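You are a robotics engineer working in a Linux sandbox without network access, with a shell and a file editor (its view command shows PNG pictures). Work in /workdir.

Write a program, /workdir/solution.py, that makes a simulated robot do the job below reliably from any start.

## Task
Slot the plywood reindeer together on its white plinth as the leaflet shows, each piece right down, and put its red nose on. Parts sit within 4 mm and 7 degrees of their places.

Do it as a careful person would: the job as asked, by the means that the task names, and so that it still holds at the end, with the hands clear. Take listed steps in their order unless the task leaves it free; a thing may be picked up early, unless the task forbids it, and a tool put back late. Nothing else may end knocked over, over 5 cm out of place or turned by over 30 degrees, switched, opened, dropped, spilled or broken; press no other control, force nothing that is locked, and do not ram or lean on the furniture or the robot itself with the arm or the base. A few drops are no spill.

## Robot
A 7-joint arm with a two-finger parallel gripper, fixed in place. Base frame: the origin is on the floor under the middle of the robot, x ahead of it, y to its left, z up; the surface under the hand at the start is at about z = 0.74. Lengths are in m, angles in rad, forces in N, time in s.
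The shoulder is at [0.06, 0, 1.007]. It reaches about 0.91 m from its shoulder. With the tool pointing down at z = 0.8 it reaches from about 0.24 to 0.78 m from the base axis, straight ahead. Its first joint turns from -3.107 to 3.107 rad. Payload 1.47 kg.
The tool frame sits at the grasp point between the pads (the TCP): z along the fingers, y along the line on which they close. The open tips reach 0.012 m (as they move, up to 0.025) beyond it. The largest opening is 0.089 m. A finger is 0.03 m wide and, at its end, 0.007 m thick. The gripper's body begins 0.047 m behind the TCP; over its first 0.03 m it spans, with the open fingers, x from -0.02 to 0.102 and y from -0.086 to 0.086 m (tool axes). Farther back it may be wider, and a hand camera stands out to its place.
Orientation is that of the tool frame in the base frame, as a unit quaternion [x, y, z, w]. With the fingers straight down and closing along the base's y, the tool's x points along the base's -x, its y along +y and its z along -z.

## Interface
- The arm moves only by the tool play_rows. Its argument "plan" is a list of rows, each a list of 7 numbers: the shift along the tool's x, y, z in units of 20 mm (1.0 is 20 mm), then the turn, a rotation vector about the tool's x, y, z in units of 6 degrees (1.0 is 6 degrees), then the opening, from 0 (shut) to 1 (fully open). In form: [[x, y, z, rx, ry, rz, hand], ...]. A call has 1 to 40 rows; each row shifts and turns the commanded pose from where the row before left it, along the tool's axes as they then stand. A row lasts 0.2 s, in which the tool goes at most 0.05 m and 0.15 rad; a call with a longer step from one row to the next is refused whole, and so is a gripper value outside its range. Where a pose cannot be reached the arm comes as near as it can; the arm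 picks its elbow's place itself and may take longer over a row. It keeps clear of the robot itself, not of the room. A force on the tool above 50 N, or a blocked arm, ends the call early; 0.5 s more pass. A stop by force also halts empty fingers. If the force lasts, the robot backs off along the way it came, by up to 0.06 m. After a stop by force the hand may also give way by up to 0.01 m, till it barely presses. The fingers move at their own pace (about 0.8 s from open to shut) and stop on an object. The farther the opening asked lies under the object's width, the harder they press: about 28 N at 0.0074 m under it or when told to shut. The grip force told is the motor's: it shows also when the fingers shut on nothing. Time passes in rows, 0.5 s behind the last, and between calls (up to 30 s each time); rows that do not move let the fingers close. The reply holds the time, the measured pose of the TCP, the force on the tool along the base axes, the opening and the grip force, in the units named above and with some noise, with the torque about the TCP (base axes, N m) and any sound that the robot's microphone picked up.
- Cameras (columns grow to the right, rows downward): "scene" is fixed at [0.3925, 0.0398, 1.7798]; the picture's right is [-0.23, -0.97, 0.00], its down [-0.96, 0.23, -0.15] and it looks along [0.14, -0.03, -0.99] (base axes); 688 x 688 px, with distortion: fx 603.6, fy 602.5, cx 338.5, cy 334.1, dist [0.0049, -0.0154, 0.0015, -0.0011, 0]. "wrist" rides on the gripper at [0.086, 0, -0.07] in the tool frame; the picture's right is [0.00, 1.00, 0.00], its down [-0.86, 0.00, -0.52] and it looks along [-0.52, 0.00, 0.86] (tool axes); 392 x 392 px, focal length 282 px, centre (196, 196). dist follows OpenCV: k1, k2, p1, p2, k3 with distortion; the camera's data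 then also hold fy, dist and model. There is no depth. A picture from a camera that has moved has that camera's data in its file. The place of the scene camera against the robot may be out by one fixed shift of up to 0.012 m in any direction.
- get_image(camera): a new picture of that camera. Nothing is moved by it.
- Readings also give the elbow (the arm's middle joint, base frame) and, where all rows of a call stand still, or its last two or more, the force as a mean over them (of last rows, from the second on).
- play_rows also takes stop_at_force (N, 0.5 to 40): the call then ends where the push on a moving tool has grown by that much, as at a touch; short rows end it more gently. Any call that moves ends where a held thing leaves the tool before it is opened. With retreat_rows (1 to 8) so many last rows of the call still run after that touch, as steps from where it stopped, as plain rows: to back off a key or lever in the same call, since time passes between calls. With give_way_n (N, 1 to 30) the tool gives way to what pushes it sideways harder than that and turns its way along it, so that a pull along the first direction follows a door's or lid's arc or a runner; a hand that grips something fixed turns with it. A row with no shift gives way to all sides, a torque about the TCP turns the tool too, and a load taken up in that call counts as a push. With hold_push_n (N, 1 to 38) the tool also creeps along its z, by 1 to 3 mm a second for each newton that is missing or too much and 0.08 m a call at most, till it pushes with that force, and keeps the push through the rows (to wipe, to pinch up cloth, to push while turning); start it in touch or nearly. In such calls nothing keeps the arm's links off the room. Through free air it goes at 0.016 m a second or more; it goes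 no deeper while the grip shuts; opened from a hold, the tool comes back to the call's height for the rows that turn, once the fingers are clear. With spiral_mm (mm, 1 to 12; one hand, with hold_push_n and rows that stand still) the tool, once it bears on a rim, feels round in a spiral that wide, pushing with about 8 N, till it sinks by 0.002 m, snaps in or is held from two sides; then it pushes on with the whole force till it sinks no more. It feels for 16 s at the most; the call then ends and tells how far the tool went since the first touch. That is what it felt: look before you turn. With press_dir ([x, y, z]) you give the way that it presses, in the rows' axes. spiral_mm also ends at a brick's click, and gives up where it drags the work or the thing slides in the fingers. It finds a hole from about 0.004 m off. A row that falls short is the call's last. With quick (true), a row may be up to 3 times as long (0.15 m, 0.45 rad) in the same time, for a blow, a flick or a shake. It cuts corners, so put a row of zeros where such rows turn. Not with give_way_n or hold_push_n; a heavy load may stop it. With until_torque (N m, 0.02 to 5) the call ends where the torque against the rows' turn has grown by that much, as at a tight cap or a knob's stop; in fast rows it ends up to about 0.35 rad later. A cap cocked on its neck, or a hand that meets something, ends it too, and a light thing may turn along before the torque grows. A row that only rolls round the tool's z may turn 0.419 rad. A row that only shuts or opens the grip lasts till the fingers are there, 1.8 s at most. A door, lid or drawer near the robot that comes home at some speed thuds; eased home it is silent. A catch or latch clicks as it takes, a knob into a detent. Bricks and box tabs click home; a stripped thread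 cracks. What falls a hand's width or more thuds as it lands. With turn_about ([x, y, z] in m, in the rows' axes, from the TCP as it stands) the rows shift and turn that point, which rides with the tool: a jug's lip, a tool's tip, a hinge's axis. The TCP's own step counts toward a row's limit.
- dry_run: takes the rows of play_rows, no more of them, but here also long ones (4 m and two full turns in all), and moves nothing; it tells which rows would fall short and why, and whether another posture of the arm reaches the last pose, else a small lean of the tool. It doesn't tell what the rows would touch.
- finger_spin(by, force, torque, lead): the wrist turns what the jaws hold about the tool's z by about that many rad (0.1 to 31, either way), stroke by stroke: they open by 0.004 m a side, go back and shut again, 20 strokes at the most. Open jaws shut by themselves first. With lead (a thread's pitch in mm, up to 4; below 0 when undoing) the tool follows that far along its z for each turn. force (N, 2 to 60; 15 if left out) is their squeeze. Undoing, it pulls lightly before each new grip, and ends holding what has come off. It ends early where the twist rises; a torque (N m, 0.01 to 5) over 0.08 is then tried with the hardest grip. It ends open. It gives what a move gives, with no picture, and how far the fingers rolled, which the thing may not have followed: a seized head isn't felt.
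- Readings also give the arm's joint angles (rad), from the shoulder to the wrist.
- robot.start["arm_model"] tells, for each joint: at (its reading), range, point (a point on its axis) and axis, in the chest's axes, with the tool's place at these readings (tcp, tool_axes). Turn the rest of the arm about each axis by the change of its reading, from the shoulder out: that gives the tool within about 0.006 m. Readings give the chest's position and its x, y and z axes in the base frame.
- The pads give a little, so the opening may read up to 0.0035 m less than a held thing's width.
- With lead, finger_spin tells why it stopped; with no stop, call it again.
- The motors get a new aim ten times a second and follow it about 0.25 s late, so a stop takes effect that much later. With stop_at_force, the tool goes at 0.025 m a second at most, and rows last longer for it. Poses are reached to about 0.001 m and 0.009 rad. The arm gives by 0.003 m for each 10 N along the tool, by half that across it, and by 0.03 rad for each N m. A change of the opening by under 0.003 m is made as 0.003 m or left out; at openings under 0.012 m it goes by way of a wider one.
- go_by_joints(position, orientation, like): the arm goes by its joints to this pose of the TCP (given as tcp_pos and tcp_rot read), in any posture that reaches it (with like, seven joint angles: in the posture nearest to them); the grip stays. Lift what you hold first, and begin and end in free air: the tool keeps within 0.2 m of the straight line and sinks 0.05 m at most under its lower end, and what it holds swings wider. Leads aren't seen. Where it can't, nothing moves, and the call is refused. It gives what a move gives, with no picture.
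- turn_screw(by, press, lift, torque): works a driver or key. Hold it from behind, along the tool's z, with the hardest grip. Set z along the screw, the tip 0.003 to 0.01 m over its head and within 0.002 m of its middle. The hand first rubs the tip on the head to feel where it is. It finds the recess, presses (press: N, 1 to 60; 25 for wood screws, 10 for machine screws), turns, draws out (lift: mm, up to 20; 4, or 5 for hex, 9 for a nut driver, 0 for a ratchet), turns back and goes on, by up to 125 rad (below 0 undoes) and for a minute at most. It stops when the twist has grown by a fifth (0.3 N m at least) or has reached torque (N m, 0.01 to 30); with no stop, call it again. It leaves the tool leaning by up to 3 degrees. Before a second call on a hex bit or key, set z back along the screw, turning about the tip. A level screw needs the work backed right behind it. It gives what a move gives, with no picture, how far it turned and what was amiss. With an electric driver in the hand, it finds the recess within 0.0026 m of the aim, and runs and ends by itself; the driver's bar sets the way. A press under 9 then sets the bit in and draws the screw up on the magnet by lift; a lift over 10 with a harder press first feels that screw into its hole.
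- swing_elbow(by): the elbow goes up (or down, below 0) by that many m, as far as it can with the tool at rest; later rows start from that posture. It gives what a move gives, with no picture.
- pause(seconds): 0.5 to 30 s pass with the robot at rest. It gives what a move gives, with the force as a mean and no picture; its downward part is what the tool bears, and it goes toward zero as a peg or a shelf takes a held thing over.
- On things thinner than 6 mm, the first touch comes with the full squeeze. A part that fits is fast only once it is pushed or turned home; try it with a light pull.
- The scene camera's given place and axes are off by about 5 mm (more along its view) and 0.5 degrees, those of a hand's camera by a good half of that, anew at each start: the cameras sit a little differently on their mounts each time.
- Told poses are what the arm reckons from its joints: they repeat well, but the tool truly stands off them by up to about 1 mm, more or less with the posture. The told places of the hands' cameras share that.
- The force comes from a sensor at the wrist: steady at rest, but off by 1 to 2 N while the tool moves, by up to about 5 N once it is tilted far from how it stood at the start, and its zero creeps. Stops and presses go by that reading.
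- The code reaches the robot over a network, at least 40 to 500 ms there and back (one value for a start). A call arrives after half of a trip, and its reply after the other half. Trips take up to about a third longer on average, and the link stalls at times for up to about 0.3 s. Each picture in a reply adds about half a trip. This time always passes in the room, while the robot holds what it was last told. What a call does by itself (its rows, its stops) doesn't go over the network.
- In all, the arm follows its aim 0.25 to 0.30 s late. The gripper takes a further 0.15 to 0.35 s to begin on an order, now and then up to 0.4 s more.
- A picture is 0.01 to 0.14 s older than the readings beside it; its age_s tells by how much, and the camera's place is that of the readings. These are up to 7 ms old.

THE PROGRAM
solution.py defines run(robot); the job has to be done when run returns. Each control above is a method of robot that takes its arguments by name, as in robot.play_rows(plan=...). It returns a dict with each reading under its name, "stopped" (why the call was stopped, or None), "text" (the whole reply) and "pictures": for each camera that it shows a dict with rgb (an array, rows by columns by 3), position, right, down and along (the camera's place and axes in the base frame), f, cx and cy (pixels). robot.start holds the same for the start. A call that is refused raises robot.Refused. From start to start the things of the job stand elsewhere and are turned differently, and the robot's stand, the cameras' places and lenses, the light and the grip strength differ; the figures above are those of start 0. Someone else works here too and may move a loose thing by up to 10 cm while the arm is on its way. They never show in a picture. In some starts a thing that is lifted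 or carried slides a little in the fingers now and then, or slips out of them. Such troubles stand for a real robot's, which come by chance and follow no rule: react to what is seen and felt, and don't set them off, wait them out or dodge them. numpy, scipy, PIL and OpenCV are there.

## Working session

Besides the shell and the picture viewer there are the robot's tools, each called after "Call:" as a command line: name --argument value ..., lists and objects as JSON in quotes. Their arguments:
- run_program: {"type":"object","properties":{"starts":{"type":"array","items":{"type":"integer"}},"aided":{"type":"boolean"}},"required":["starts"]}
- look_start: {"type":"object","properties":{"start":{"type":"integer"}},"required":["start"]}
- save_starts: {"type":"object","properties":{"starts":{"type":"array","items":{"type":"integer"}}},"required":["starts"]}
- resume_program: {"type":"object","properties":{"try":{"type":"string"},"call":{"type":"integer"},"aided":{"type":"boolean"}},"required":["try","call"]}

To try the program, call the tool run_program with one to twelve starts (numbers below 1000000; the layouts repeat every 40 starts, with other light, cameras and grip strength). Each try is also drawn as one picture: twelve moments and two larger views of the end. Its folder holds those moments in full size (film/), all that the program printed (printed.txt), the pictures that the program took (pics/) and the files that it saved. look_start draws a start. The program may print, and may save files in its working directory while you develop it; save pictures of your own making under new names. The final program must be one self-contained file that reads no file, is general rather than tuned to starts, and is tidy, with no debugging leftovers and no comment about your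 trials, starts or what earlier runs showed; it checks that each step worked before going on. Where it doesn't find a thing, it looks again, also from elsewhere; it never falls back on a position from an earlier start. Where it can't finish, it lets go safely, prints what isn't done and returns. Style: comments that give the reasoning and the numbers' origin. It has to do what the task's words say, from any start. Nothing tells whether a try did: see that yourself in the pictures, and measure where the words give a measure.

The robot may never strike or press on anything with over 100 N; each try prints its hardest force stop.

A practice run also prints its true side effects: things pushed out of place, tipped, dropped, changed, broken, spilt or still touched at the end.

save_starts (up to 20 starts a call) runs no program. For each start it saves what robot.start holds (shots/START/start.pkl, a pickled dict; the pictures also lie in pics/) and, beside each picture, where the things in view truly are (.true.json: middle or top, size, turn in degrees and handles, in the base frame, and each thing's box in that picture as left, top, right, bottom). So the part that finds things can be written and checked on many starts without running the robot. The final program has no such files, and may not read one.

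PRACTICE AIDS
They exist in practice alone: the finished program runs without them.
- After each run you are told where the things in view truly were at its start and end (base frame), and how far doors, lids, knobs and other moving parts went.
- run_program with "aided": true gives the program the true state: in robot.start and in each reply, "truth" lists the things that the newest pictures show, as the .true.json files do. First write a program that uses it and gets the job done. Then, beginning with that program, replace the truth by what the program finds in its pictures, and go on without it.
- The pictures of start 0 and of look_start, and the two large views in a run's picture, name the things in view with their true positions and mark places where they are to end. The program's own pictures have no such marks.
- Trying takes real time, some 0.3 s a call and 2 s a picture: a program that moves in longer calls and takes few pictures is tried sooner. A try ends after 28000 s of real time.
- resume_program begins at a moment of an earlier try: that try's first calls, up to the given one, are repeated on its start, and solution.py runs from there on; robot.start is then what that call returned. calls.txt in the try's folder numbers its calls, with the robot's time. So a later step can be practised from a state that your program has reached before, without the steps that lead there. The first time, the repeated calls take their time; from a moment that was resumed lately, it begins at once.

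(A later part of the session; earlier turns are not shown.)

View /workdir/m.png

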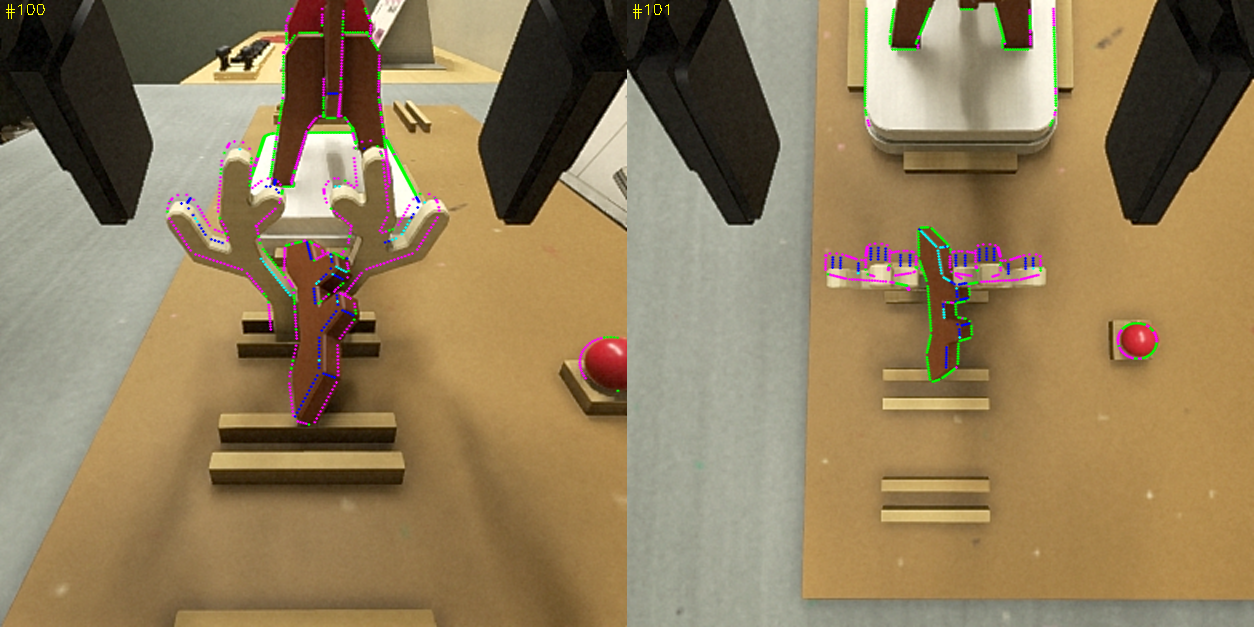

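```bash
cd /workdir && wc -l src/*.py && cat src/a_geom.py src/b_kit.py
```

```text
  272 src/a_geom.py
  212 src/b_kit.py
  391 src/c_vision.py
  135 src/d_arm.py
  338 src/e_plan.py
  415 src/f_job.py
 1763 total
from collections import namedtuple
from contextlib import suppress
from copy import copy
from functools import cached_property
from itertools import islice

import cv2
import numpy as np
from scipy.spatial import cKDTree
from scipy.spatial.transform import Rotation

# --------------------------------------------------------------------------------------------------
# Poses: 4 x 4 matrices (or stacks of them), in millimetres and degrees
# --------------------------------------------------------------------------------------------------

inv = np.linalg.inv
norm = np.linalg.norm
UP = np.array([0.0, 0.0, 1.0])


def pose(place=(0, 0, 0), **turns):
    """A pose at place, turned about its own axes in the order given: pose(p, z=90, y=10)."""
    T = np.eye(4)
    T[:3, 3] = place
    for axis, angle in turns.items():
        T[:3, :3] = T[:3, :3] @ Rotation.from_euler(axis, angle, degrees=True).as_matrix()
    return T


def twisted(twist):
    """The pose for six numbers, a shift and a rotation vector; or a stack of poses for rows."""
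    twist = np.array(twist, float)
    rows = twist.reshape(-1, 6)
    T = np.tile(np.eye(4), (len(rows), 1, 1))
    T[:, :3, 3] = rows[:, :3]
    T[:, :3, :3] = Rotation.from_rotvec(rows[:, 3:], degrees=True).as_matrix()
    return T.reshape(*twist.shape[:-1], 4, 4)


def twist_of(T):
    turn = Rotation.from_matrix(T[..., :3, :3]).as_rotvec(degrees=True)
    return np.concatenate([T[..., :3, 3], turn], -1)


def raised(T, height):
    return pose(height * UP) @ T


def apply(T, points):
    """Points carried by a pose; for a stack of poses, one set of points for each."""
    points = np.asarray(points, float)
    shift = T[..., :3, 3] if points.ndim == 1 else T[..., None, :3, 3]
    return points @ np.swapaxes(T[..., :3, :3], -1, -2) + shift


def unit(v):
    return v / (norm(v, axis=-1, keepdims=True) + 1e-12)


def dot(a, b):
    return (a * b).sum(-1)


def angle_between(a, b):
    return np.degrees(np.arccos(np.clip(dot(unit(a), unit(b)), -1, 1)))


def turn_between(a, b):
    """The rotation vector of the shortest turn from direction a to direction b."""
    return unit(np.cross(a, b)) * angle_between(a, b)[..., None]


def tipped(axis):
    """The shortest turn that takes z to the axis, as a pose (or a stack, for several axes)."""
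    turn = turn_between(UP, axis + [1e-6, 0, 0])
    return twisted(np.concatenate([0 * turn, turn], -1))


def heading(direction):
    return np.degrees(np.arctan2(direction[..., 1], direction[..., 0]))


def wrap(angle):
    return (angle + 180) % 360 - 180


def ramp(value, low, high):
    """0 at low, 1 at high, straight in between."""
    return np.clip((value - low) / (high - low), 0, 1)


def spaced(low, high, step):
    """From low to high, both included, in equal steps no longer than step."""
    return np.linspace(low, high, int(np.ceil(abs(high - low) / step)) + 1)


def lattice(*axes):
    return np.stack(np.meshgrid(*axes, indexing="ij"), -1).reshape(-1, len(axes))


def circle(radius, count):
    turn = np.linspace(0, 2 * np.pi, count, endpoint=False)
    return radius * np.c_[np.cos(turn), np.sin(turn), 0 * turn]


def all_round(count):
    """Directions spread evenly over the sphere, on a spiral that turns by the golden angle."""
    z, turn = np.linspace(1, -1, count), 2.39996 * np.arange(count)
    return np.c_[np.sqrt(1 - z * z) * np.cos(turn), np.sqrt(1 - z * z) * np.sin(turn), z]


# --------------------------------------------------------------------------------------------------
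# Shapes: what room they take, what they hide, and which of their edges a camera sees
# --------------------------------------------------------------------------------------------------

class Prism:
    """An outline in the x-z plane of frame, given anticlockwise, with a thickness along y."""

    def __init__(self, outline, thick, frame=np.eye(4), holes=(), bevel=0.5, creases=True):
        self.loops = [np.array(outline, float)] + [np.array(hole, float)[::-1] for hole in holes]
        self.corners = np.vstack(self.loops)
        self.sides = np.vstack([np.roll(loop, -1, 0) - loop for loop in self.loops])
        self.half, self.bevel, self.creases = thick / 2, bevel, creases
        self.frame, self.local = frame, inv(frame)
        self.low, self.high = self.corners.min(0), self.corners.max(0)
        self.centre = apply(frame, np.insert((self.low + self.high) / 2, 1, 0))
        self.radius = np.hypot(norm(self.high - self.low) / 2, self.half)
        self.samples = None

    def contains(self, xz):
        a, d = self.corners, self.sides
        x, z = xz[:, :1], xz[:, 1:]
        crossing = a[:, 0] + (z - a[:, 1]) * d[:, 0] / (d[:, 1] + 1e-9)
        return (((a[:, 1] > z) != (a[:, 1] + d[:, 1] > z)) & (x < crossing)).sum(1) % 2 == 1

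    def skin(self, step):
        """Points all over the surface and along its edges, about step apart."""
        rim = np.vstack([a + np.outer(spaced(0, 1, step / norm(d))[:-1], d)
                         for a, d in zip(self.corners, self.sides)])
        face = lattice(*(spaced(a, b, step)[1:-1] for a, b in zip(self.low, self.high)))
        face = face[self.contains(face)]
        points = [np.insert(rim, 1, y, axis=1) for y in spaced(-self.half, self.half, step)]
        points += [np.insert(face, 1, y, axis=1) for y in (-self.half, self.half)]
        return apply(self.frame, np.vstack(points))

    def patches(self, step):
        """The surface as patches step long: their middles, and their normals scaled by the area."""
        face = lattice(*(np.arange(a + step / 2, b, step) for a, b in zip(self.low, self.high)))
        face = face[self.contains(face)]
        ends = np.cumsum(norm(self.sides, axis=1))
        run = np.arange(step / 2, ends[-1], step)
        side = np.searchsorted(ends, run)
        along = unit(self.sides[side])
        rim = self.corners[side] + self.sides[side] + along * (run - ends[side])[:, None]
        points = [np.insert(rim, 1, 0, axis=1)]
        areas = [np.insert(along[:, ::-1] * [1, -1], 1, 0, axis=1) * step * 2 * self.half]
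        for sign in (-1, 1):
            points.append(np.insert(face, 1, sign * self.half, axis=1))
            areas.append(np.tile([0, sign * step ** 2, 0], (len(face), 1)))
        return apply(self.frame, np.vstack(points)), np.vstack(areas) @ self.frame[:3, :3].T

    def polygons(self, eye):
        """Polygons that together cover the prism in any picture."""
        near, far = (apply(self.frame, np.insert(self.loops[0], 1, y, axis=1))
                     for y in (-self.half, self.half))
        return [near, far, *np.stack([near, np.roll(near, 1, 0), np.roll(far, 1, 0), far], 1)]

    def hides(self, eye, points):
        """Whether the prism lies between each point and the eye."""
        hidden = norm(np.cross(self.centre - points, unit(eye - points)), axis=1) < self.radius
        if not hidden.any():
            return hidden
        start = apply(self.local, points[hidden])
        ray = apply(self.local, eye) - start
        # The stretch of each ray between the two faces, laid into the outline's plane.
        t = (np.array([-self.half, self.half]) - start[:, 1:2]) / (ray[:, 1:2] + 1e-9)
        t = np.clip(np.sort(t), 0, 1)
        p = (start + ray * t[:, :1])[:, ::2]
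        d = (ray * (t[:, 1:] - t[:, :1]))[:, None, ::2]
        gap, side = self.corners - p[:, None], self.sides
        det = d[..., 0] * side[:, 1] - d[..., 1] * side[:, 0] + 1e-12
        s = (gap[..., 0] * side[:, 1] - gap[..., 1] * side[:, 0]) / det
        u = (gap[..., 0] * d[..., 1] - gap[..., 1] * d[..., 0]) / det
        crossed = ((s > 0) & (s < 1) & (u >= 0) & (u < 1)).any(1)
        hidden[hidden] = (t[:, 1] > t[:, 0]) & (crossed | self.contains(p))
        return hidden

    def sample_edges(self):
        """Rows of: point, direction, normals of the two faces that meet there, convex, bevel."""
        across, rows = np.array([0, 1.0, 0]), []
        for loop in self.loops:
            corners = np.insert(loop, 1, 0, axis=1)
            sides = np.roll(corners, -1, 0) - corners
            normals = unit(np.cross(across, sides))
            for corner, side, normal, last in zip(corners, sides, normals, np.roll(normals, 1, 0)):
                # Samples stay 1 mm off the corners, where the picture's blur bends an edge.
                length = norm(side)
                for s in np.arange(1.25 + (length - 2.5) % 1.5 / 2, length - 1, 1.5):
                    for face in (across, -across):
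                        point = corner + side * s / length + face * self.half
                        point -= (face + normal) * self.bevel
                        rows.append([*point, *unit(side), *normal, *face, 1, self.bevel])
                for y in np.linspace(-0.55, 0.55, 5) * self.half:
                    convex = dot(last, side) < 0
                    rows.append([*(corner + across * y), *across, *normal, *last, convex, 0])
        return np.array(rows)

    def edges(self, eye):
        """Edge points that face the eye, their outward normals across the line of sight, and
        which of them lie on the silhouette (the others are creases between two visible faces)."""
        if self.samples is None:
            self.samples = self.sample_edges()
        point, along, n1, n2, convex, bevel = np.split(self.samples, [3, 6, 9, 12, 13], axis=1)
        sight = unit(apply(self.local, eye) - point)
        c1, c2 = dot(n1, sight), dot(n2, sight)
        rim = (c1 * c2 < 0) & (convex[:, 0] > 0)
        # A crease shows if its faces differ by 25 degrees and neither is seen nearly edge on.
        crease = (np.minimum(c1, c2) > 0.25) & (dot(n1, n2) < 0.9) & self.creases
        out = unit(np.cross(along, sight))
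        out *= np.where(dot(out, n1 + n2) < 0, -1, 1)[:, None]
        point = point + bevel * np.where(rim[:, None], out, unit(n1 + n2))
        keep = rim | crease
        return apply(self.frame, point[keep]), out[keep] @ self.frame[:3, :3].T, rim[keep]


def box(x, y, z, frame=np.eye(4)):
    """The prism between the given limits along each axis of frame."""
    (x0, x1), (y0, y1), (z0, z1) = sorted(x), sorted(y), sorted(z)
    outline = [(x0, z0), (x1, z0), (x1, z1), (x0, z1)]
    return Prism(outline, y1 - y0, frame @ pose((0, (y0 + y1) / 2, 0)))


class Ball:
    """A ball that stands on a flat in the plane z = 0, with a hole in the middle of the flat."""

    def __init__(self, radius, height, hole):
        self.radius, self.hole = radius, hole
        self.centre = np.array([0, 0, height - radius])
        self.flat = np.sqrt(radius ** 2 - self.centre[2] ** 2)

    def patches(self, step):
        normals = all_round(int(4 * np.pi * (self.radius / step) ** 2))
        points = self.centre + self.radius * normals
        points[:, 2] = np.maximum(points[:, 2], 0)
        return points, normals * step ** 2

    def skin(self, step):
        return self.patches(step)[0]

    def polygons(self, eye):
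        return [self.centre + self.radius * self.horizon(eye)]

    def hides(self, eye, points):
        ray, to_centre = unit(eye - points), self.centre - points
        return (dot(ray, to_centre) > 3) & (norm(np.cross(to_centre, ray), axis=1) < self.radius)

    def horizon(self, eye):
        """The sphere's normals along its silhouette."""
        sight, sine = unit(eye - self.centre), self.radius / norm(eye - self.centre)
        return apply(tipped(sight), circle(np.sqrt(1 - sine ** 2), 60) + sine * UP)

    def edges(self, eye):
        """The whole sphere's silhouette, so that it serves whichever way the flat is turned."""
        out = self.horizon(eye)
        return self.centre + self.radius * out, out, np.ones(len(out), bool)

    def cut(self, axes, sight, outward):
        """For each axis, how far the flat draws the silhouette in along each outward direction."""
        toward, aside = -axes @ outward.T, abs(axes @ sight)[:, None]
        reach = np.minimum(self.centre[2] / (self.radius * np.hypot(toward, aside) + 1e-9), 1)
        angle = np.maximum(np.arccos(reach) - np.arctan2(aside, toward), 0)
        return self.radius * (1 - np.cos(angle))


# --------------------------------------------------------------------------------------------------
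# The kit. Its measures were taken from wrist pictures rectified onto the faces of the parts.
# A piece's frame has x along the ply, y across it and z up, with the origin at its lower edge.
# --------------------------------------------------------------------------------------------------

def mirrored(half):
    return half + [(-x, z) for x, z in reversed(half)]


def rounded(length, width, radius):
    """The outline of a rectangle with round corners."""
    return [(sx * (length / 2 - radius) + radius * np.cos(np.radians(start + a)),
             sz * (width / 2 - radius) + radius * np.sin(np.radians(start + a)))
            for sx, sz, start in ((1, 1, 0), (-1, 1, 90), (-1, -1, 180), (1, -1, 270))
            for a in (0, 22.5, 45, 67.5, 90)]


PLY = 9.0
LEGS = mirrored([
    (8.3, 57), (15.1, 49.1), (26.9, 13.5), (26, 2.5), (27.5, 0), (40.5, 0), (42, 2.5), (42.2, 12.1),
    (29.8, 69.2), (28.6, 92.2), (20.9, 102), (6.4, 102), (5, 99.5), (5, 80)])
SADDLE = mirrored([(5, 24.5), (5, 2.6), (7, 0.3), (28.7, 0.5), (28.7, 26.1), (17.9, 45.7)])
EARS = mirrored([
    (5, 12), (5, 2.5), (6.9, 0), (14.9, 0.2), (18.9, 11.5), (34.1, 13.6), (45.1, 29.5), (28, 31.2),
    (14.4, 25)])
ANTLERS = mirrored([
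    (5, 13.9), (5, 2.5), (7, 0), (15.7, 0.4), (15.9, 26.3), (24.8, 40.5), (45.3, 48.6),
    (52.5, 65.1), (51.4, 69.3), (47.7, 70.8), (44.3, 69.4), (42.8, 66.6), (38.2, 55.7), (31, 52.9),
    (29.6, 56.9), (32.9, 65.3), (28.7, 86.9), (26.7, 90), (23.4, 90.7), (20.4, 89.3), (19, 86),
    (21.1, 71.9), (15, 76.4), (10.6, 76.5), (8, 72.8), (9.4, 68.6), (19.8, 59.4), (18.4, 47.6),
    (5.3, 27)])
BODY = [
    (-65.2, 0.5), (-52, 0.5), (-50, 2.7), (-50, 22), (-40, 22), (-40, 2.7), (-38, 0.5), (38, 0.5),
    (40, 2.7), (40, 22), (50, 22), (50, 2.7), (52, 0.5), (60.5, 0.3), (75.8, 16.5), (79.8, 60.4),
    (87.9, 82.6), (123.9, 82.7), (133.7, 90.4), (133.2, 103.4), (109, 103.5), (100.6, 111.9),
    (97.7, 125.5), (92, 125.7), (89, 123.7), (89.7, 113.4), (79.9, 113.6), (79.4, 123.1),
    (77.6, 125.7), (68, 125.7), (65.2, 123.5), (65.8, 115.5), (55.9, 115.7), (55.4, 123.6),
    (53.8, 126), (46.8, 125), (42.8, 107.9), (38.3, 70.4), (28.2, 56.4), (-1.7, 56.9), (-2.5, 53.7),
    (-2.5, 44.3), (-12.8, 44.4), (-13, 54.1), (-14.8, 56.5), (-58.4, 56.8), (-72.4, 70.1),
    (-86.9, 75.4), (-86.7, 60.9), (-77.2, 47.7), (-79.4, 14.6)]
NOSE = Ball(radius=10.5, height=19.0, hole=3.0)

# Where a piece is taken by its faces: (x, z) of the fingertips, the best place first. Deep grips
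# hold best; the flanks of saddle and ears let the fingers pass beside the body.
FACE_HOLDS = {
    "legs": [(0, 45), (0, 62), (-20, 75), (20, 75), (-30, 20), (30, 20)],
    "body": [(2, 21), (10, 31), (60, 76), (-45, 30), (60, 30), (105, 90)],
    "saddle": [(-23, 14), (23, 14), (0, 26)],
    "ears": [(-23, 11.5), (23, 11.5), (0, 12)],
    "antlers": [(-22, 32), (22, 32), (0, 21), (-25, 45), (25, 45)]}
# Where a piece that lies flat is taken by two opposite edges: (x, z) midway between them, the
# direction from one to the other in degrees off x, and the width there.
EDGE_HOLDS = {
    "legs": [(0, 81, 0, 59.5), (-30.5, 28, -15, 17), (30.5, 28, 15, 17), (0, 76, 90, 53)],
    "body": [(72, 117, 0, 58), (14, 28.5, 90, 56), (-28, 28.5, 90, 56), (119, 93, 90, 21)],
    "saddle": [(0, 13, 0, 57.4), (0, 23, 90, 45.4)],
    "ears": [(0, 2, 0, 36), (0, 12.5, 90, 25), (-36, 22, 90, 19), (36, 22, 90, 19)],
    "antlers": [(0, 13, 0, 31.6), (0, 82, 0, 63), (-48, 63, 25, 11), (48, 63, -25, 11)]}
PEG = (122.2, 0, 103.6)  # its foot on the body's snout
PLINTH_HEIGHT = 26.0
BOARD_THICKNESS = 9.0
TABLE_END = 650.0  # either side of the board's middle; a wall or another table follows


class Thing:
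    """Something in the room. Its shapes are matched with pictures; its rest only takes up room."""

    def __init__(self, name, colour, shapes, rest=(), grain=3.0, at=None):
        self.name, self.colour, self.grain = name, colour, grain
        self.shapes, self.solids = shapes, [*shapes, *rest]
        self.pose = at  # None if unknown; in the base frame, or in the tool frame while it is held
        self.held = False

    @cached_property
    def skin(self):
        return np.vstack([solid.skin(self.grain) for solid in self.solids])

    @cached_property
    def patches(self):
        """About a hundred patches, whatever the thing's size."""
        area = norm(self.shapes[0].patches(2.0)[1], axis=1).sum()
        return self.shapes[0].patches(np.sqrt(area / 100))

    @cached_property
    def core(self):
        """Points 3 mm under the surface. What the thing merely touches stays away from these."""
        points, areas = self.shapes[0].patches(2.5)
        points = points - 3 * unit(areas)
        if isinstance(self.shapes[0], Ball):
            return points[areas[:, 2] > 0]  # the lower half has the hole for a peg
        return points[cKDTree(self.shapes[0].skin(1.0)).query(points)[0] > 2.7]

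    @cached_property
    def middle(self):
        if isinstance(self.shapes[0], Ball):
            return self.shapes[0].centre
        points, areas = self.shapes[0].patches(2.0)
        return np.average(points, 0, norm(areas, axis=1))

    @property
    def place(self):
        return apply(self.pose, self.middle)

    def pose_at(self, tool):
        """Its pose in the base frame when the tool is at the given pose."""
        return tool @ self.pose if self.held else self.pose


class Piece(Thing):
    """A part to be put on. It ends at seat in its parent's frame, after sliding down by travel.
    Turned about its upright by any multiple of symmetry (degrees) it is the same."""

    def __init__(self, name, colour, shapes, parent, seat, travel, symmetry, rails=None):
        super().__init__(name, colour, shapes)
        self.parent, self.seat, self.travel, self.rails = parent, seat, travel, rails
        self.kind = name.split()[-1]
        self.flat = isinstance(shapes[0], Prism)
        self.twins = np.array([pose(z=angle) for angle in range(0, 360, symmetry)])

    def distinct(self, poses, count):
        """The first count poses that are unlike all before them, by 12 mm at some point."""
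        marks = self.middle + 35 * np.eye(3) * self.flat
        points, kept = apply(poses, marks), []
        left = np.ones(len(poses), bool)
        while left.any() and len(kept) < count:
            kept.append(poses[left.argmax()])
            gaps = norm(points[:, None] - apply(kept[-1] @ self.twins, marks), axis=-1)
            left &= gaps.max(2).min(1) > 12
        return np.array(kept)


def make_kit():
    """The board, the plinth, and the pieces in the leaflet's order. Board and plinth have their
    origins in the middle of their tops; the plinth's x points to the reindeer's head."""
    level = pose(x=90)
    slab = Prism(mirrored([(380, -150), (380, 150)]), BOARD_THICKNESS, raised(level, -4.5), creases=False)
    board = Thing("board", "board", [slab], grain=5.0)
    mortises = [[(x - 5.2, z - 8.5), (x + 5.2, z - 8.5), (x + 5.2, z + 8.5), (x - 5.2, z + 8.5)]
                for x in (-45, 45) for z in (-34, 34)]
    upper = Prism(rounded(204, 114, 15), 20, raised(level, -10), mortises, creases=False)
    lower = Prism(rounded(210, 120, 18), 14, raised(level, -19), creases=False)
    plinth = Thing("plinth", "white", [upper], [lower], grain=5.0)

    def crosswise(name, colour, outline, parent, x, z, travel, rails):
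        return Piece(name, colour, [Prism(outline, PLY)], parent, pose((x, 0, z), z=90), travel, 180, rails)

    body = Piece("body", "brown", [Prism(BODY, PLY)], plinth, pose((0, 0, 46)), 44, 360, (-72, 68, 12))
    return board, plinth, [
        crosswise("front legs", "brown", LEGS, plinth, 45, -12, 12, (-48, 48, 12)),
        crosswise("hind legs", "brown", LEGS, plinth, -45, -12, 12, (-48, 48, 12)),
        body,
        crosswise("saddle", "red", SADDLE, body, -7.7, 20.5, 36, (-32, 32, 9)),
        crosswise("ears", "brown", EARS, body, 60.5, 103.8, 22, (-32, 32, 9)),
        crosswise("antlers", "cream", ANTLERS, body, 84.6, 100.3, 25.5, (-32, 32, 9)),
        Piece("nose", "red", [NOSE], body, pose(PEG), 11, 15)]


def make_leaflet(board):
    """Not the leaflet itself but all the room it may take, in the board's frame: it stands behind
    the board, up to 90 mm off its middle, is 420 mm wide and leans back by 35 degrees."""
    sheet = box((-310, 310), (0, 4), (0, 330), pose((0, 150, -BOARD_THICKNESS), x=-35))
    return Thing("leaflet", None, [], [sheet], grain=8.0, at=board.pose)


def make_racks(board, plinth, pieces):
    """What is glued to the board, in its frame: bars round the plinth, and two rails beside each
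    piece or a block under the nose, taken from where the pieces stand at first."""
    floor = inv(board.pose) @ raised(plinth.pose, -PLINTH_HEIGHT)
    parts = []
    for side in (-1, 1):
        parts.append(box((-62, 62), (60.5 * side, 72 * side), (0, 8), floor))
        parts.append(box((105.5 * side, 117 * side), (-36, 36), (0, 8), floor))
    for piece in pieces:
        if piece.pose is None or angle_between(piece.pose[:3, 2], UP) > 10:
            continue
        T = inv(board.pose) @ piece.pose
        floor = pose((*T[:2, 3], 0), z=heading(T[:3, 0]) * piece.flat)
        if piece.flat:
            *length, height = piece.rails
            parts += [box(length, (5 * side, 12 * side), (0, height), floor) for side in (-1, 1)]
        else:
            parts += [box((-12, 12), (-12, 12), (0, 8), floor), box((-2, 2), (-2, 2), (8, 18), floor)]
    return Thing("racks", "board", [], parts, at=board.pose)


def fingertip(opening):
    """How far the tips reach beyond the TCP: the fingers swing on links 55 mm long."""
    return np.sqrt(55.0 ** 2 - (opening / 2 - 8.9) ** 2) - 30.0


def finger_limits(opening):
    """The two fingers as boxes in the tool frame: thin ends, thick roots, and the links behind."""
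    tip, y = fingertip(opening), opening / 2
    limits = [((-15, 15), (y, y + 7), (tip - 14, tip)),
              ((-15, 15), (y, y + 14), (tip - 50, tip - 14)),
              ((-18, 18), (y, y + 26), (tip - 60, tip - 48)),
              ((-18, 18), (y, y + 52 - opening / 9), (tip - 105, tip - 60))]
    return [(x, sorted(np.multiply(y, side)), z) for x, y, z in limits for side in (-1, 1)]


def make_fingers(opening):
    """The fingers as a calibrated wrist camera sees them; their ends show 2.5 mm short of their
    reach, and their side toward the camera is a little wider than the pads."""
    profile = np.array([(0, -37), (8.6, -37), (8.6, -16.7), (7.5, -16.7), (7.5, 0), (0, 0)])
    profile += (opening / 2, fingertip(opening) - 2.5)
    ends = [Prism(profile, 29.4, pose((0.6, 0, 0), z=side), bevel=0, creases=False) for side in (-90, 90)]
    roots = [box(x, y, (z[0], min(z[1], profile[0, 1] + 2))) for x, y, z in finger_limits(opening)[2:]]
    fingers = Thing("fingers", "black", ends, roots, at=np.eye(4))
    fingers.held = True
    return fingers
```

```bash
cd /workdir && cat src/c_vision.py
```

```text
# --------------------------------------------------------------------------------------------------
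# Seeing
# --------------------------------------------------------------------------------------------------

# The wrist camera in the tool frame, as given; its axes are the picture's right, down and along.
MOUNT = pose((86, 0, -70), y=-31.1, z=90)
MOUNT_ERROR = [2, 2, 4, 0.2, 0.2, 0.2]  # how far it may truly be off that, along and about its axes
ARM_ERROR = 0.5  # the tool stands off its told place by up to 1 mm
BOARD_HUE = np.array([0.22, 0.48])
SQUARE = np.ones((3, 3), np.uint8)


def hues(rgb):
    """log R/G and log G/B, which shade leaves nearly alone."""
    return -np.diff(np.log(rgb + 6), axis=-1)


def grain(rgb):
    """The steps that grain alone makes: about 3 grey levels in the dark and 3 % in the light."""
    return 3 + 0.03 * rgb.max(-1)


def colour_share(rgb, colour, white):
    """For each pixel, how surely it has the kit's colour of that name (0 to 1). Counted from
    white, the hues are: board (0.22, 0.48), brown (0.6, 0.63), red (1.5, 0), cream (0.07, 0.24)."""
    a, b = np.moveaxis(hues(rgb) - white, -1, 0)
    light = rgb.max(-1)
    redness = a - 0.45 * np.maximum(b, 0.15)  # nil for the board, in light as in shade
    if colour == "brown":
        return ramp(redness, 0.10, 0.20) * ramp(a - b, 0.55, 0.35) * ramp(light, 16, 28)
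    if colour == "red":
        return ramp(a - np.maximum(b, 0), 0.35, 0.55) * ramp(light, 20, 35)
    if colour == "cream":
        yellow = b + white[1] * ramp(light, 235, 255)  # overexposure takes the cast away
        lit = ramp(b, 0.39, 0.32) * ramp(a, 0.21, 0.15)
        shaded = 0.375 * ramp(redness, 0.05, 0.0)  # lit by the board, it cannot be told from it
        return ramp(yellow, 0.07, 0.13) * ramp(light, 40, 70) * np.maximum(lit, shaded)
    if colour == "black":
        return ramp(light, 80, 50)
    if colour == "board":
        return ramp(b, 0.22, 0.32) * ramp(redness, 0.25, 0.15) * ramp(light, 30, 50)
    return ramp(np.hypot(a, b), 0.28, 0.18) * ramp(light, 70, 120)


class Picture:
    """A wrist picture, with the pose of the tool and the fingers' opening as it was taken."""

    def __init__(self, raw, tcp, opening):
        self.rgb = raw["rgb"].astype(np.float32)
        self.f, self.centre = raw["f"], np.array([raw["cx"], raw["cy"]]) - 0.5
        # The camera's axes are told more finely than the tool's; its place less steadily.
        axes = Rotation.from_matrix(np.array([raw["right"], raw["down"], raw["along"]]).T)
        self.tool = pose(tcp)
        self.tool[:3, :3] = axes.as_matrix() @ MOUNT[:3, :3].T
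        self.fingers = make_fingers(opening)
        self.shares = {}

    @cached_property
    def steps(self):
        """Per pixel, how plainly an edge passes there (0 to 1)."""
        smooth = cv2.GaussianBlur(self.rgb, (0, 0), 0.7)
        clear = norm(np.dstack(np.gradient(smooth, axis=(0, 1))), axis=2) / grain(smooth)
        return clear / (clear + 2)

    def shifted(self, shift):
        """The same picture, taken as if from a slightly different place."""
        other = copy(self)
        other.tool = pose(shift) @ self.tool
        return other

    def shows(self, pixels, margin=0):
        last = np.array(self.rgb.shape[1::-1]) - 1
        return ((pixels >= margin) & (pixels <= last - margin)).all(-1)


def read(image, pixels, smooth=cv2.INTER_LINEAR):
    """The image's values at a table of pixel positions; nil outside it."""
    return cv2.remap(image, pixels.astype(np.float32), None, smooth)


class Eyes:
    """Finds things of known shape in wrist pictures and measures their poses."""

    def __init__(self, board, things):
        self.board, self.things = board, things
        self.mount = MOUNT
        self.white = np.array([0.03, 0.09])  # the hue of white in middling light, till it is measured
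        self.dice = np.random.default_rng(0)

    def share(self, picture, colour):
        key = colour, tuple(self.white)
        if key not in picture.shares:
            smooth = cv2.GaussianBlur(picture.rgb, (0, 0), 0.6)
            picture.shares[key] = colour_share(smooth, colour, self.white).astype(np.float32)
        return picture.shares[key]

    def eye(self, picture):
        return apply(picture.tool, self.mount[:3, 3])

    def project(self, picture, points):
        p = apply(inv(picture.tool @ self.mount), points)
        return p[..., :2] / np.maximum(p[..., 2:], 1) * picture.f + picture.centre

    def others(self, thing):
        return [other for other in self.things if other.pose is not None and other is not thing]

    def hidden(self, tool, points, things):
        """Which of the points (base frame) lie behind one of the things, with the tool at tool."""
        hidden = np.zeros(len(points), bool)
        for thing in things:
            local = inv(thing.pose_at(tool))
            eye, own = apply(local @ tool, self.mount[:3, 3]), apply(local, points)
            for solid in thing.solids:
                hidden[~hidden] = solid.hides(eye, own[~hidden])
        return hidden

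    def covered(self, picture, things):
        """The pixels that the things cover."""
        mask = np.zeros(picture.rgb.shape[:2], np.uint8)
        for thing in things:
            T = thing.pose_at(picture.tool)
            for solid in thing.solids:
                for polygon in solid.polygons(apply(inv(T), self.eye(picture))):
                    pixels = np.clip(self.project(picture, apply(T, polygon)), -9999, 9999)
                    cv2.fillPoly(mask, [pixels.round().astype(np.int32)], 1)
        return mask

    # Finding, by colour ---------------------------------------------------------------------------

    def on_table(self, picture):
        """The pixels that look down on this table; the wall and the next table are cream too."""
        rows, columns = np.indices(picture.rgb.shape[:2])
        camera = inv(self.board.pose) @ picture.tool @ self.mount
        rays = np.dstack([(np.dstack([columns, rows]) - picture.centre) / picture.f, rows * 0 + 1])
        x, y, z = np.moveaxis(rays @ camera[:3, :3].T, -1, 0)
        length = (camera[2, 3] + BOARD_THICKNESS) / np.maximum(-z, 1e-6)
        return (abs(camera[0, 3] + length * x) < TABLE_END) & (camera[1, 3] + length * y < 300)

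    def evidence(self, thing, picture):
        """Per pixel: up to 1 where it has the thing's colour, -0.6 where not, and 0 where the
        fingers, another piece or the leaflet may hide it or be mistaken for it."""
        rivals = [other for other in self.others(thing) if other.colour not in ("white", "board")]
        free = 1 - cv2.dilate(self.covered(picture, [picture.fingers, *rivals]), SQUARE)
        # Where two colours meet, a line of mixed pixels may have the thing's colour: drop it.
        share = cv2.morphologyEx(self.share(picture, thing.colour), cv2.MORPH_OPEN, SQUARE)
        return (1.6 * share - 0.6) * free * self.on_table(picture)

    def top_view(self, pictures, images, xs, ys, height):
        """The images' mean on a level plane, as a table over xs and ys; 0 where none shows it."""
        points = lattice(xs, ys, [height]).reshape(len(xs), len(ys), 3)
        total = count = 0
        for picture, image in zip(pictures, images):
            pixels = self.project(picture, points)
            free = 1 - self.covered(picture, [picture.fingers]).astype(np.float32)
            total, count = total + read(image * free, pixels), count + read(free, pixels)
        return total / np.maximum(count, 1)

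    def find_slab(self, thing, pictures, height):
        """Puts the thing on the level patch of its colour and size that has other colours all
        round it. Its x points to the robot's right, its y away from the robot."""
        cell, (length, width) = 5.0, thing.shapes[0].high / 5.0
        xs, ys = np.arange(150, 1000, cell), np.arange(-700, 700, cell)
        shares = [self.share(picture, thing.colour) for picture in pictures]
        image, best = self.top_view(pictures, shares, xs, ys, height), -np.inf
        offsets = np.arange(-int(1.3 * length) - 5, int(1.3 * length) + 6)
        grid = lattice(offsets, offsets, [0]).reshape(len(offsets), -1, 3)
        for yaw in np.arange(-180, 0, 2):
            x, y, _ = np.moveaxis(abs(apply(pose(z=-yaw), grid)), -1, 0)
            outside = np.maximum(x - length, y - width)
            inner, ring = outside < 0, (outside >= 0) & (outside < 5)
            match = cv2.filter2D(image, -1, inner / inner.sum() - ring / ring.sum())
            if match.max() > best:
                best, (i, j) = match.max(), np.unravel_index(match.argmax(), match.shape)
                thing.pose = pose((xs[i], ys[j], height), z=yaw)
        return best

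    def balance_white(self, pictures):
        """Takes the colour cast from the board, since the white plinth is often overexposed."""
        pixels = [picture.rgb[self.covered(picture, [self.board]) * self.share(picture, "board") > 0.5]
                  for picture in pictures]
        self.white = np.median(hues(np.vstack(pixels)), 0) - BOARD_HUE

    def guesses(self, piece, pictures, places):
        """Starts for a search, at those of the places that have the piece's colour in all pictures
        that show them: poses upright, lying flat and turned anyhow, each lot with its spread."""
        votes = np.zeros(len(places))
        for picture in pictures:
            wide = cv2.dilate(self.evidence(piece, picture), SQUARE)
            seen = np.concatenate([read(wide, self.project(picture, part[None]))[0]
                                   for part in np.array_split(places, len(places) // 30000 + 1)])
            votes += np.where(seen < 0, 3 * seen, seen)
        if votes.max() < 0.5:
            return []
        chance, count, lots = ramp(votes / votes.max(), 0.3, 1) ** 2, 4000, []
        for tilts, sway in ((np.zeros((count, 3)), 0),
                            (self.dice.choice([-90, 90], (count, 1)) * [1, 0, 0], 0),
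                            (Rotation.random(count, self.dice).as_rotvec(degrees=True), 12)):
            middles = self.dice.choice(places, count, p=chance / chance.sum())
            spins = twisted(np.c_[middles, self.dice.uniform(0, 360, (count, 1)) * UP])
            poses = spins @ twisted(np.c_[0 * tilts, tilts]) @ pose(-piece.middle)
            lots.append((poses, np.array([8, 8, 8, sway, sway, 12])))
        return lots if piece.flat else lots[:1]

    def overlap(self, thing, poses, pictures, images):
        """For each pose, the sum of the images over the pixels that the thing would cover."""
        (points, areas), total = thing.patches, 0
        for picture, image in zip(pictures, images):
            T = inv(picture.tool @ self.mount) @ poses
            p = apply(T, points)
            depth = np.maximum(p[..., 2], 30)
            size = np.maximum(-dot(areas @ np.swapaxes(T[:, :3, :3], 1, 2), p), 0) / depth ** 3
            pixels = p[..., :2] / depth[..., None] * picture.f + picture.centre
            total = total + dot(size, read(image, pixels)) * picture.f ** 2
        return total

    def climb(self, piece, poses, spread, pictures, sharp):
        """Improves the best of the poses by ever smaller random steps about the piece's middle
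        (spread: three shifts and three turns), and gives the few that end best."""
        soft = [cv2.GaussianBlur(image, (0, 0), 1.5) for image in sharp]
        scores = self.overlap(piece, poses, pictures, soft)
        for scale, count, images in ((1, 24, soft), (0.5, 12, soft), (0.25, 6, sharp), (0.12, 3, sharp)):
            poses = piece.distinct(poses[np.argsort(-scores)[:600]], count)
            for _ in range(4):
                steps = self.dice.normal(size=(len(poses), 40, 6)) * spread * scale
                steps[:, 0] = 0
                middles = twisted(np.c_[apply(poses, piece.middle), np.zeros((len(poses), 3))])
                trials = middles[:, None] @ twisted(steps) @ (inv(middles) @ poses)[:, None]
                tried = self.overlap(piece, trials.reshape(-1, 4, 4), pictures, images).reshape(-1, 40)
                poses, scores = trials[np.arange(len(poses)), tried.argmax(1)], tried.max(1)
        return poses[scores > 0.7 * scores.max()]

    def search(self, piece, pictures, lots, possible):
        """Gives the piece the possible pose, reached from any of the lots of starts, that best
        agrees with the pictures in both colour and edges. Gives the share of edges that agree."""
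        sharp = [self.evidence(piece, picture) for picture in pictures]
        results = [(0.0, 0.0, piece.pose)]
        for poses, spread in lots:
            for piece.pose in self.climb(piece, poses, spread, pictures, sharp):
                agreement = self.fit([piece], pictures, 0.4 * spread + 0.5, about=pose(piece.place))
                score = sum((image * self.covered(picture, [piece])).sum()
                            for picture, image in zip(pictures, sharp))
                if possible(piece):
                    results.append((agreement * score, agreement, piece.pose))
        _, agreement, piece.pose = max(results, key=lambda result: result[0])
        return agreement

    # Measuring, by edges --------------------------------------------------------------------------

    def visible_edges(self, thing, picture):
        """Edge points (the thing's frame), their pixels, outward normals there, silhouette flags."""
        T = thing.pose_at(picture.tool)
        eye = apply(inv(T), self.eye(picture))
        point, out, rim = map(np.concatenate, zip(*(shape.edges(eye) for shape in thing.shapes)))
        pixels, sight = self.project(picture, apply(T, point)), unit(eye - point)
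        others = [other for other in (*self.others(thing), picture.fingers) if other is not thing]
        # Both sides of an edge must be in sight, or another thing's edge would be taken for it.
        keep = picture.shows(pixels, 5)
        keep[keep] = ~self.hidden(picture.tool, apply(T, point + 0.8 * out)[keep], [*others, thing])
        keep[keep] = ~self.hidden(picture.tool, apply(T, point - out + 1.5 * sight)[keep], others)
        point, out, rim, pixels = point[keep], out[keep], rim[keep], pixels[keep]
        along = np.cross(out, sight[keep])
        normals = unit(self.project(picture, apply(T, point + 0.1 * along)) - pixels)[:, ::-1] * [1, -1]
        outward = self.project(picture, apply(T, point + 0.1 * out)) - pixels
        return point, pixels, normals * np.sign(dot(normals, outward))[:, None], rim

    def find_edges(self, picture, colour, pixels, normals, rim, reach):
        """Looks along each normal, up to reach pixels each way, for a step that has the thing's
        colour on its inner side. Gives its offset, and how much to trust it (0 to 1)."""
        s = np.arange(-reach - 2.5, reach + 2.6, 0.5)
        line = pixels[:, None] + s[:, None] * normals[:, None]
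        aside = (normals[:, ::-1] * [1, -1])[:, None]
        rgb = sum(read(picture.rgb, line + k * aside, cv2.INTER_CUBIC) for k in (-1, 0, 1)) / 3
        share = read(self.share(picture, colour), line)
        step = norm(rgb[:, 5:-3] - rgb[:, 3:-5], axis=2)
        before, here, after = step[:, :-2], step[:, 1:-1], step[:, 2:]
        inner, outer, s = share[:, 1:-9], share[:, 9:-1], s[5:-5]
        clear = here / grain(rgb[:, 5:-5])
        trust = clear ** 2 / (clear ** 2 + 4) * (clear > 0.8) * (here >= before) * (here > after)
        trust *= np.where(rim[:, None], (0.15 + 0.85 * inner) * (1 - 0.6 * outer), 0.4 * inner * outer)
        rows, best = np.arange(len(pixels)), (trust * here ** 0.5 * np.exp(-(s / reach) ** 2)).argmax(1)
        a, b, c = before[rows, best], here[rows, best], after[rows, best]
        peak = np.clip((a - c) / np.minimum(2 * (a - 2 * b + c), -1e-6), -0.5, 0.5)
        return s[best] + 0.5 * peak, trust[rows, best]

    def calibrate(self, pictures):
        """The camera sits up to 5 mm off its given place. The open fingers, which stand still in
        all pictures, seem to be off by as much the other way. Gives the share of edges that agree."""
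        still = copy(pictures[0])
        still.rgb, still.shares = np.mean([picture.rgb for picture in pictures], 0), {}
        still.fingers, self.mount = make_fingers(OPEN), MOUNT
        agreement = self.fit([still.fingers], [still], MOUNT_ERROR, (24, 12, 5, 2, 2), about=MOUNT)
        self.mount = inv(still.fingers.pose) @ MOUNT
        return agreement

    def fit(self, group, pictures, sigma, reaches=(6, 3, 2), about=None):
        """Moves the things of the group, as one, till their edges lie on those in the pictures.

        sigma tells how well the pose was known before: three shifts and three turns, in the frame
        about (the first thing's, if left out). Gives the share of the visible silhouette that was
        found in its place."""
        about = group[0].pose if about is None else about
        before = [thing.pose for thing in group]
        # Further unknowns: glare, which moves all edges of a bright thing outward (px), and the
        # arm's own error, which shifts each of several pictures in its own way.
        sigma = np.r_[sigma, 0.5, np.full(3 * len(pictures), ARM_ERROR if len(pictures) > 1 else 1e-3)]
        x, agreement = np.zeros(len(sigma)), 0.0

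        def misses(x):
            move = about @ twisted(x[:6]) @ inv(about)
            return np.concatenate([dot(self.project(view, apply(parent @ move, points)) - found, normals)
                                   for view, parent, points, found, normals in seen]) + x[6] * rim

        for reach in reaches:
            seen, marks = [], []
            for index, shift in enumerate(x[7:].reshape(-1, 3)):
                view = pictures[index].shifted(-about[:3, :3] @ shift)
                for thing, first in zip(group, before):
                    points, pixels, normals, rim = self.visible_edges(thing, view)
                    if len(points):
                        offset, trust = self.find_edges(view, thing.colour, pixels, normals, rim, reach)
                        seen.append((view, view.tool if thing.held else np.eye(4), apply(first, points),
                                     pixels + offset[:, None] * normals, normals))
                        marks.append(np.c_[trust, rim, np.full(len(rim), index)])
            if not seen:
                return 0.0
            trust, rim, source = np.vstack(marks).T
            miss = misses(x)
            slopes = np.stack([(misses(x + 0.01 * e) - miss) / 0.01 for e in np.eye(len(x))[:7]], 1)
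            slopes = np.hstack([slopes, *(slopes[:, :3] * (source == index)[:, None]
                                          for index in range(len(pictures)))])
            # An edge is found to 0.2 px, but its neighbours share its error: each counts as 1 px.
            change = np.zeros(len(x))
            for width in np.geomspace(reach, reach / 4, 6):
                weight = trust / (1 + ((miss + slopes @ change) / width) ** 2) ** 2
                normal = slopes.T @ (weight[:, None] * slopes) + np.diag(sigma ** -2.0)
                change = -np.linalg.solve(normal, slopes.T @ (weight * miss) + x / sigma ** 2)
            x = x + change
            for thing, first in zip(group, before):
                thing.pose = about @ twisted(x[:6]) @ inv(about) @ first
            good = (abs(miss + slopes @ change) < 1.0) & (trust > 0.2)
            agreement = good @ rim / max(rim.sum(), 20)
        return agreement

    def find_slide(self, piece, before, now):
        """How the held piece has slid and turned between the pads from one picture to the other,
        as a pose in the tool frame. A held plate is seen edge on, too thin to be fitted anew; but
        the steps of shade at its corners can be followed."""
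        points, pixels, normals, rim = self.visible_edges(piece, before)
        offset, trust = self.find_edges(before, piece.colour, pixels, normals, rim, 3)
        useful = (abs(normals[:, 1]) > 0.5) & (trust > 0.05)  # only edges across the fingers tell
        if not useful.any():
            return np.eye(4)
        points, found = apply(piece.pose, points[useful]), (pixels + offset[:, None] * normals)[useful]
        # It is gravity that moves the piece, with the hand as it stood then, now, or in between.
        fall, blend, turn = lattice(spaced(0, 45, 0.5), (0, 0.5, 1), spaced(-20, 20, 1) * piece.flat).T
        down = unit(-(np.outer(blend, now.tool[2, :3]) + np.outer(1 - blend, before.tool[2, :3])) * [1, 0, 1])
        pads = pose((0, 0, fingertip(PLY) - 10))
        moves = pads @ twisted(np.c_[fall[:, None] * down, np.outer(turn, [0, 1, 0])]) @ inv(pads)
        lever = np.cross(piece.place - pads[:3, 3], down)[:, 1] * np.sign(turn)
        doubt = 0.08 * (fall + abs(turn) > 0) + 0.004 * fall + np.where(lever > 6, 0.01, 0.05) * abs(turn)
        flow = self.project(now, apply(now.tool @ moves, points)) - self.project(now, apply(now.tool, points))
        plain = read(before.steps, found[None])[0]
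        match = np.minimum(read(now.steps, found + flow), 1.1 * plain) @ plain / (plain @ plain)
        self.dbg = match[doubt == 0].max(), match[(match - doubt).argmax()], useful.sum()
        return moves[(match - doubt).argmax()]

    def find_axis(self, nose, pictures):
        """Turns the nose about its centre till its flat explains the pictures: seen from the side
        it cuts the round outline, and from the front it shows as two rings. On a level floor the
        nose stands on its flat or leans by more than 36 degrees."""
        axes = all_round(1500)
        axes = np.vstack([UP, axes[angle_between(axes, UP) > 30]])
        rings = apply(tipped(axes), np.vstack([circle(NOSE.flat, 30), circle(NOSE.hole, 15)]) - NOSE.centre)
        centre, score = nose.place, np.zeros(len(axes))
        for picture in pictures:
            nose.pose = pose(centre - NOSE.centre)
            if self.fit([nose], [picture], [1.5, 1.5, 1.5, 0.01, 0.01, 0.01], (4, 2, 2)) < 0.3:
                continue
            points, pixels, normals, rim = self.visible_edges(nose, picture)
            offset, trust = self.find_edges(picture, nose.colour, pixels, normals, rim, 6)
            sight, scale = unit(self.eye(picture) - nose.place), picture.f / norm(self.eye(picture) - nose.place)
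            miss = offset - np.median(offset) + scale * NOSE.cut(axes, sight, unit(points - NOSE.centre))
            score -= np.minimum(miss ** 2, 2) @ trust
            shown = (axes @ sight < -0.3)[:, None] & (norm(np.cross(rings, sight), axis=2) < NOSE.radius - 1)
            shown &= ~self.hidden(picture.tool, (nose.place + rings + 2 * sight).reshape(-1, 3),
                                  [*self.others(nose), picture.fingers]).reshape(shown.shape)
            score += 3 * dot(read(picture.steps, self.project(picture, nose.place + rings)) - 0.4, shown)
        self.dbg = axes, score
        nose.pose = pose(centre) @ tipped(axes[score.argmax()]) @ pose(-NOSE.centre)
```

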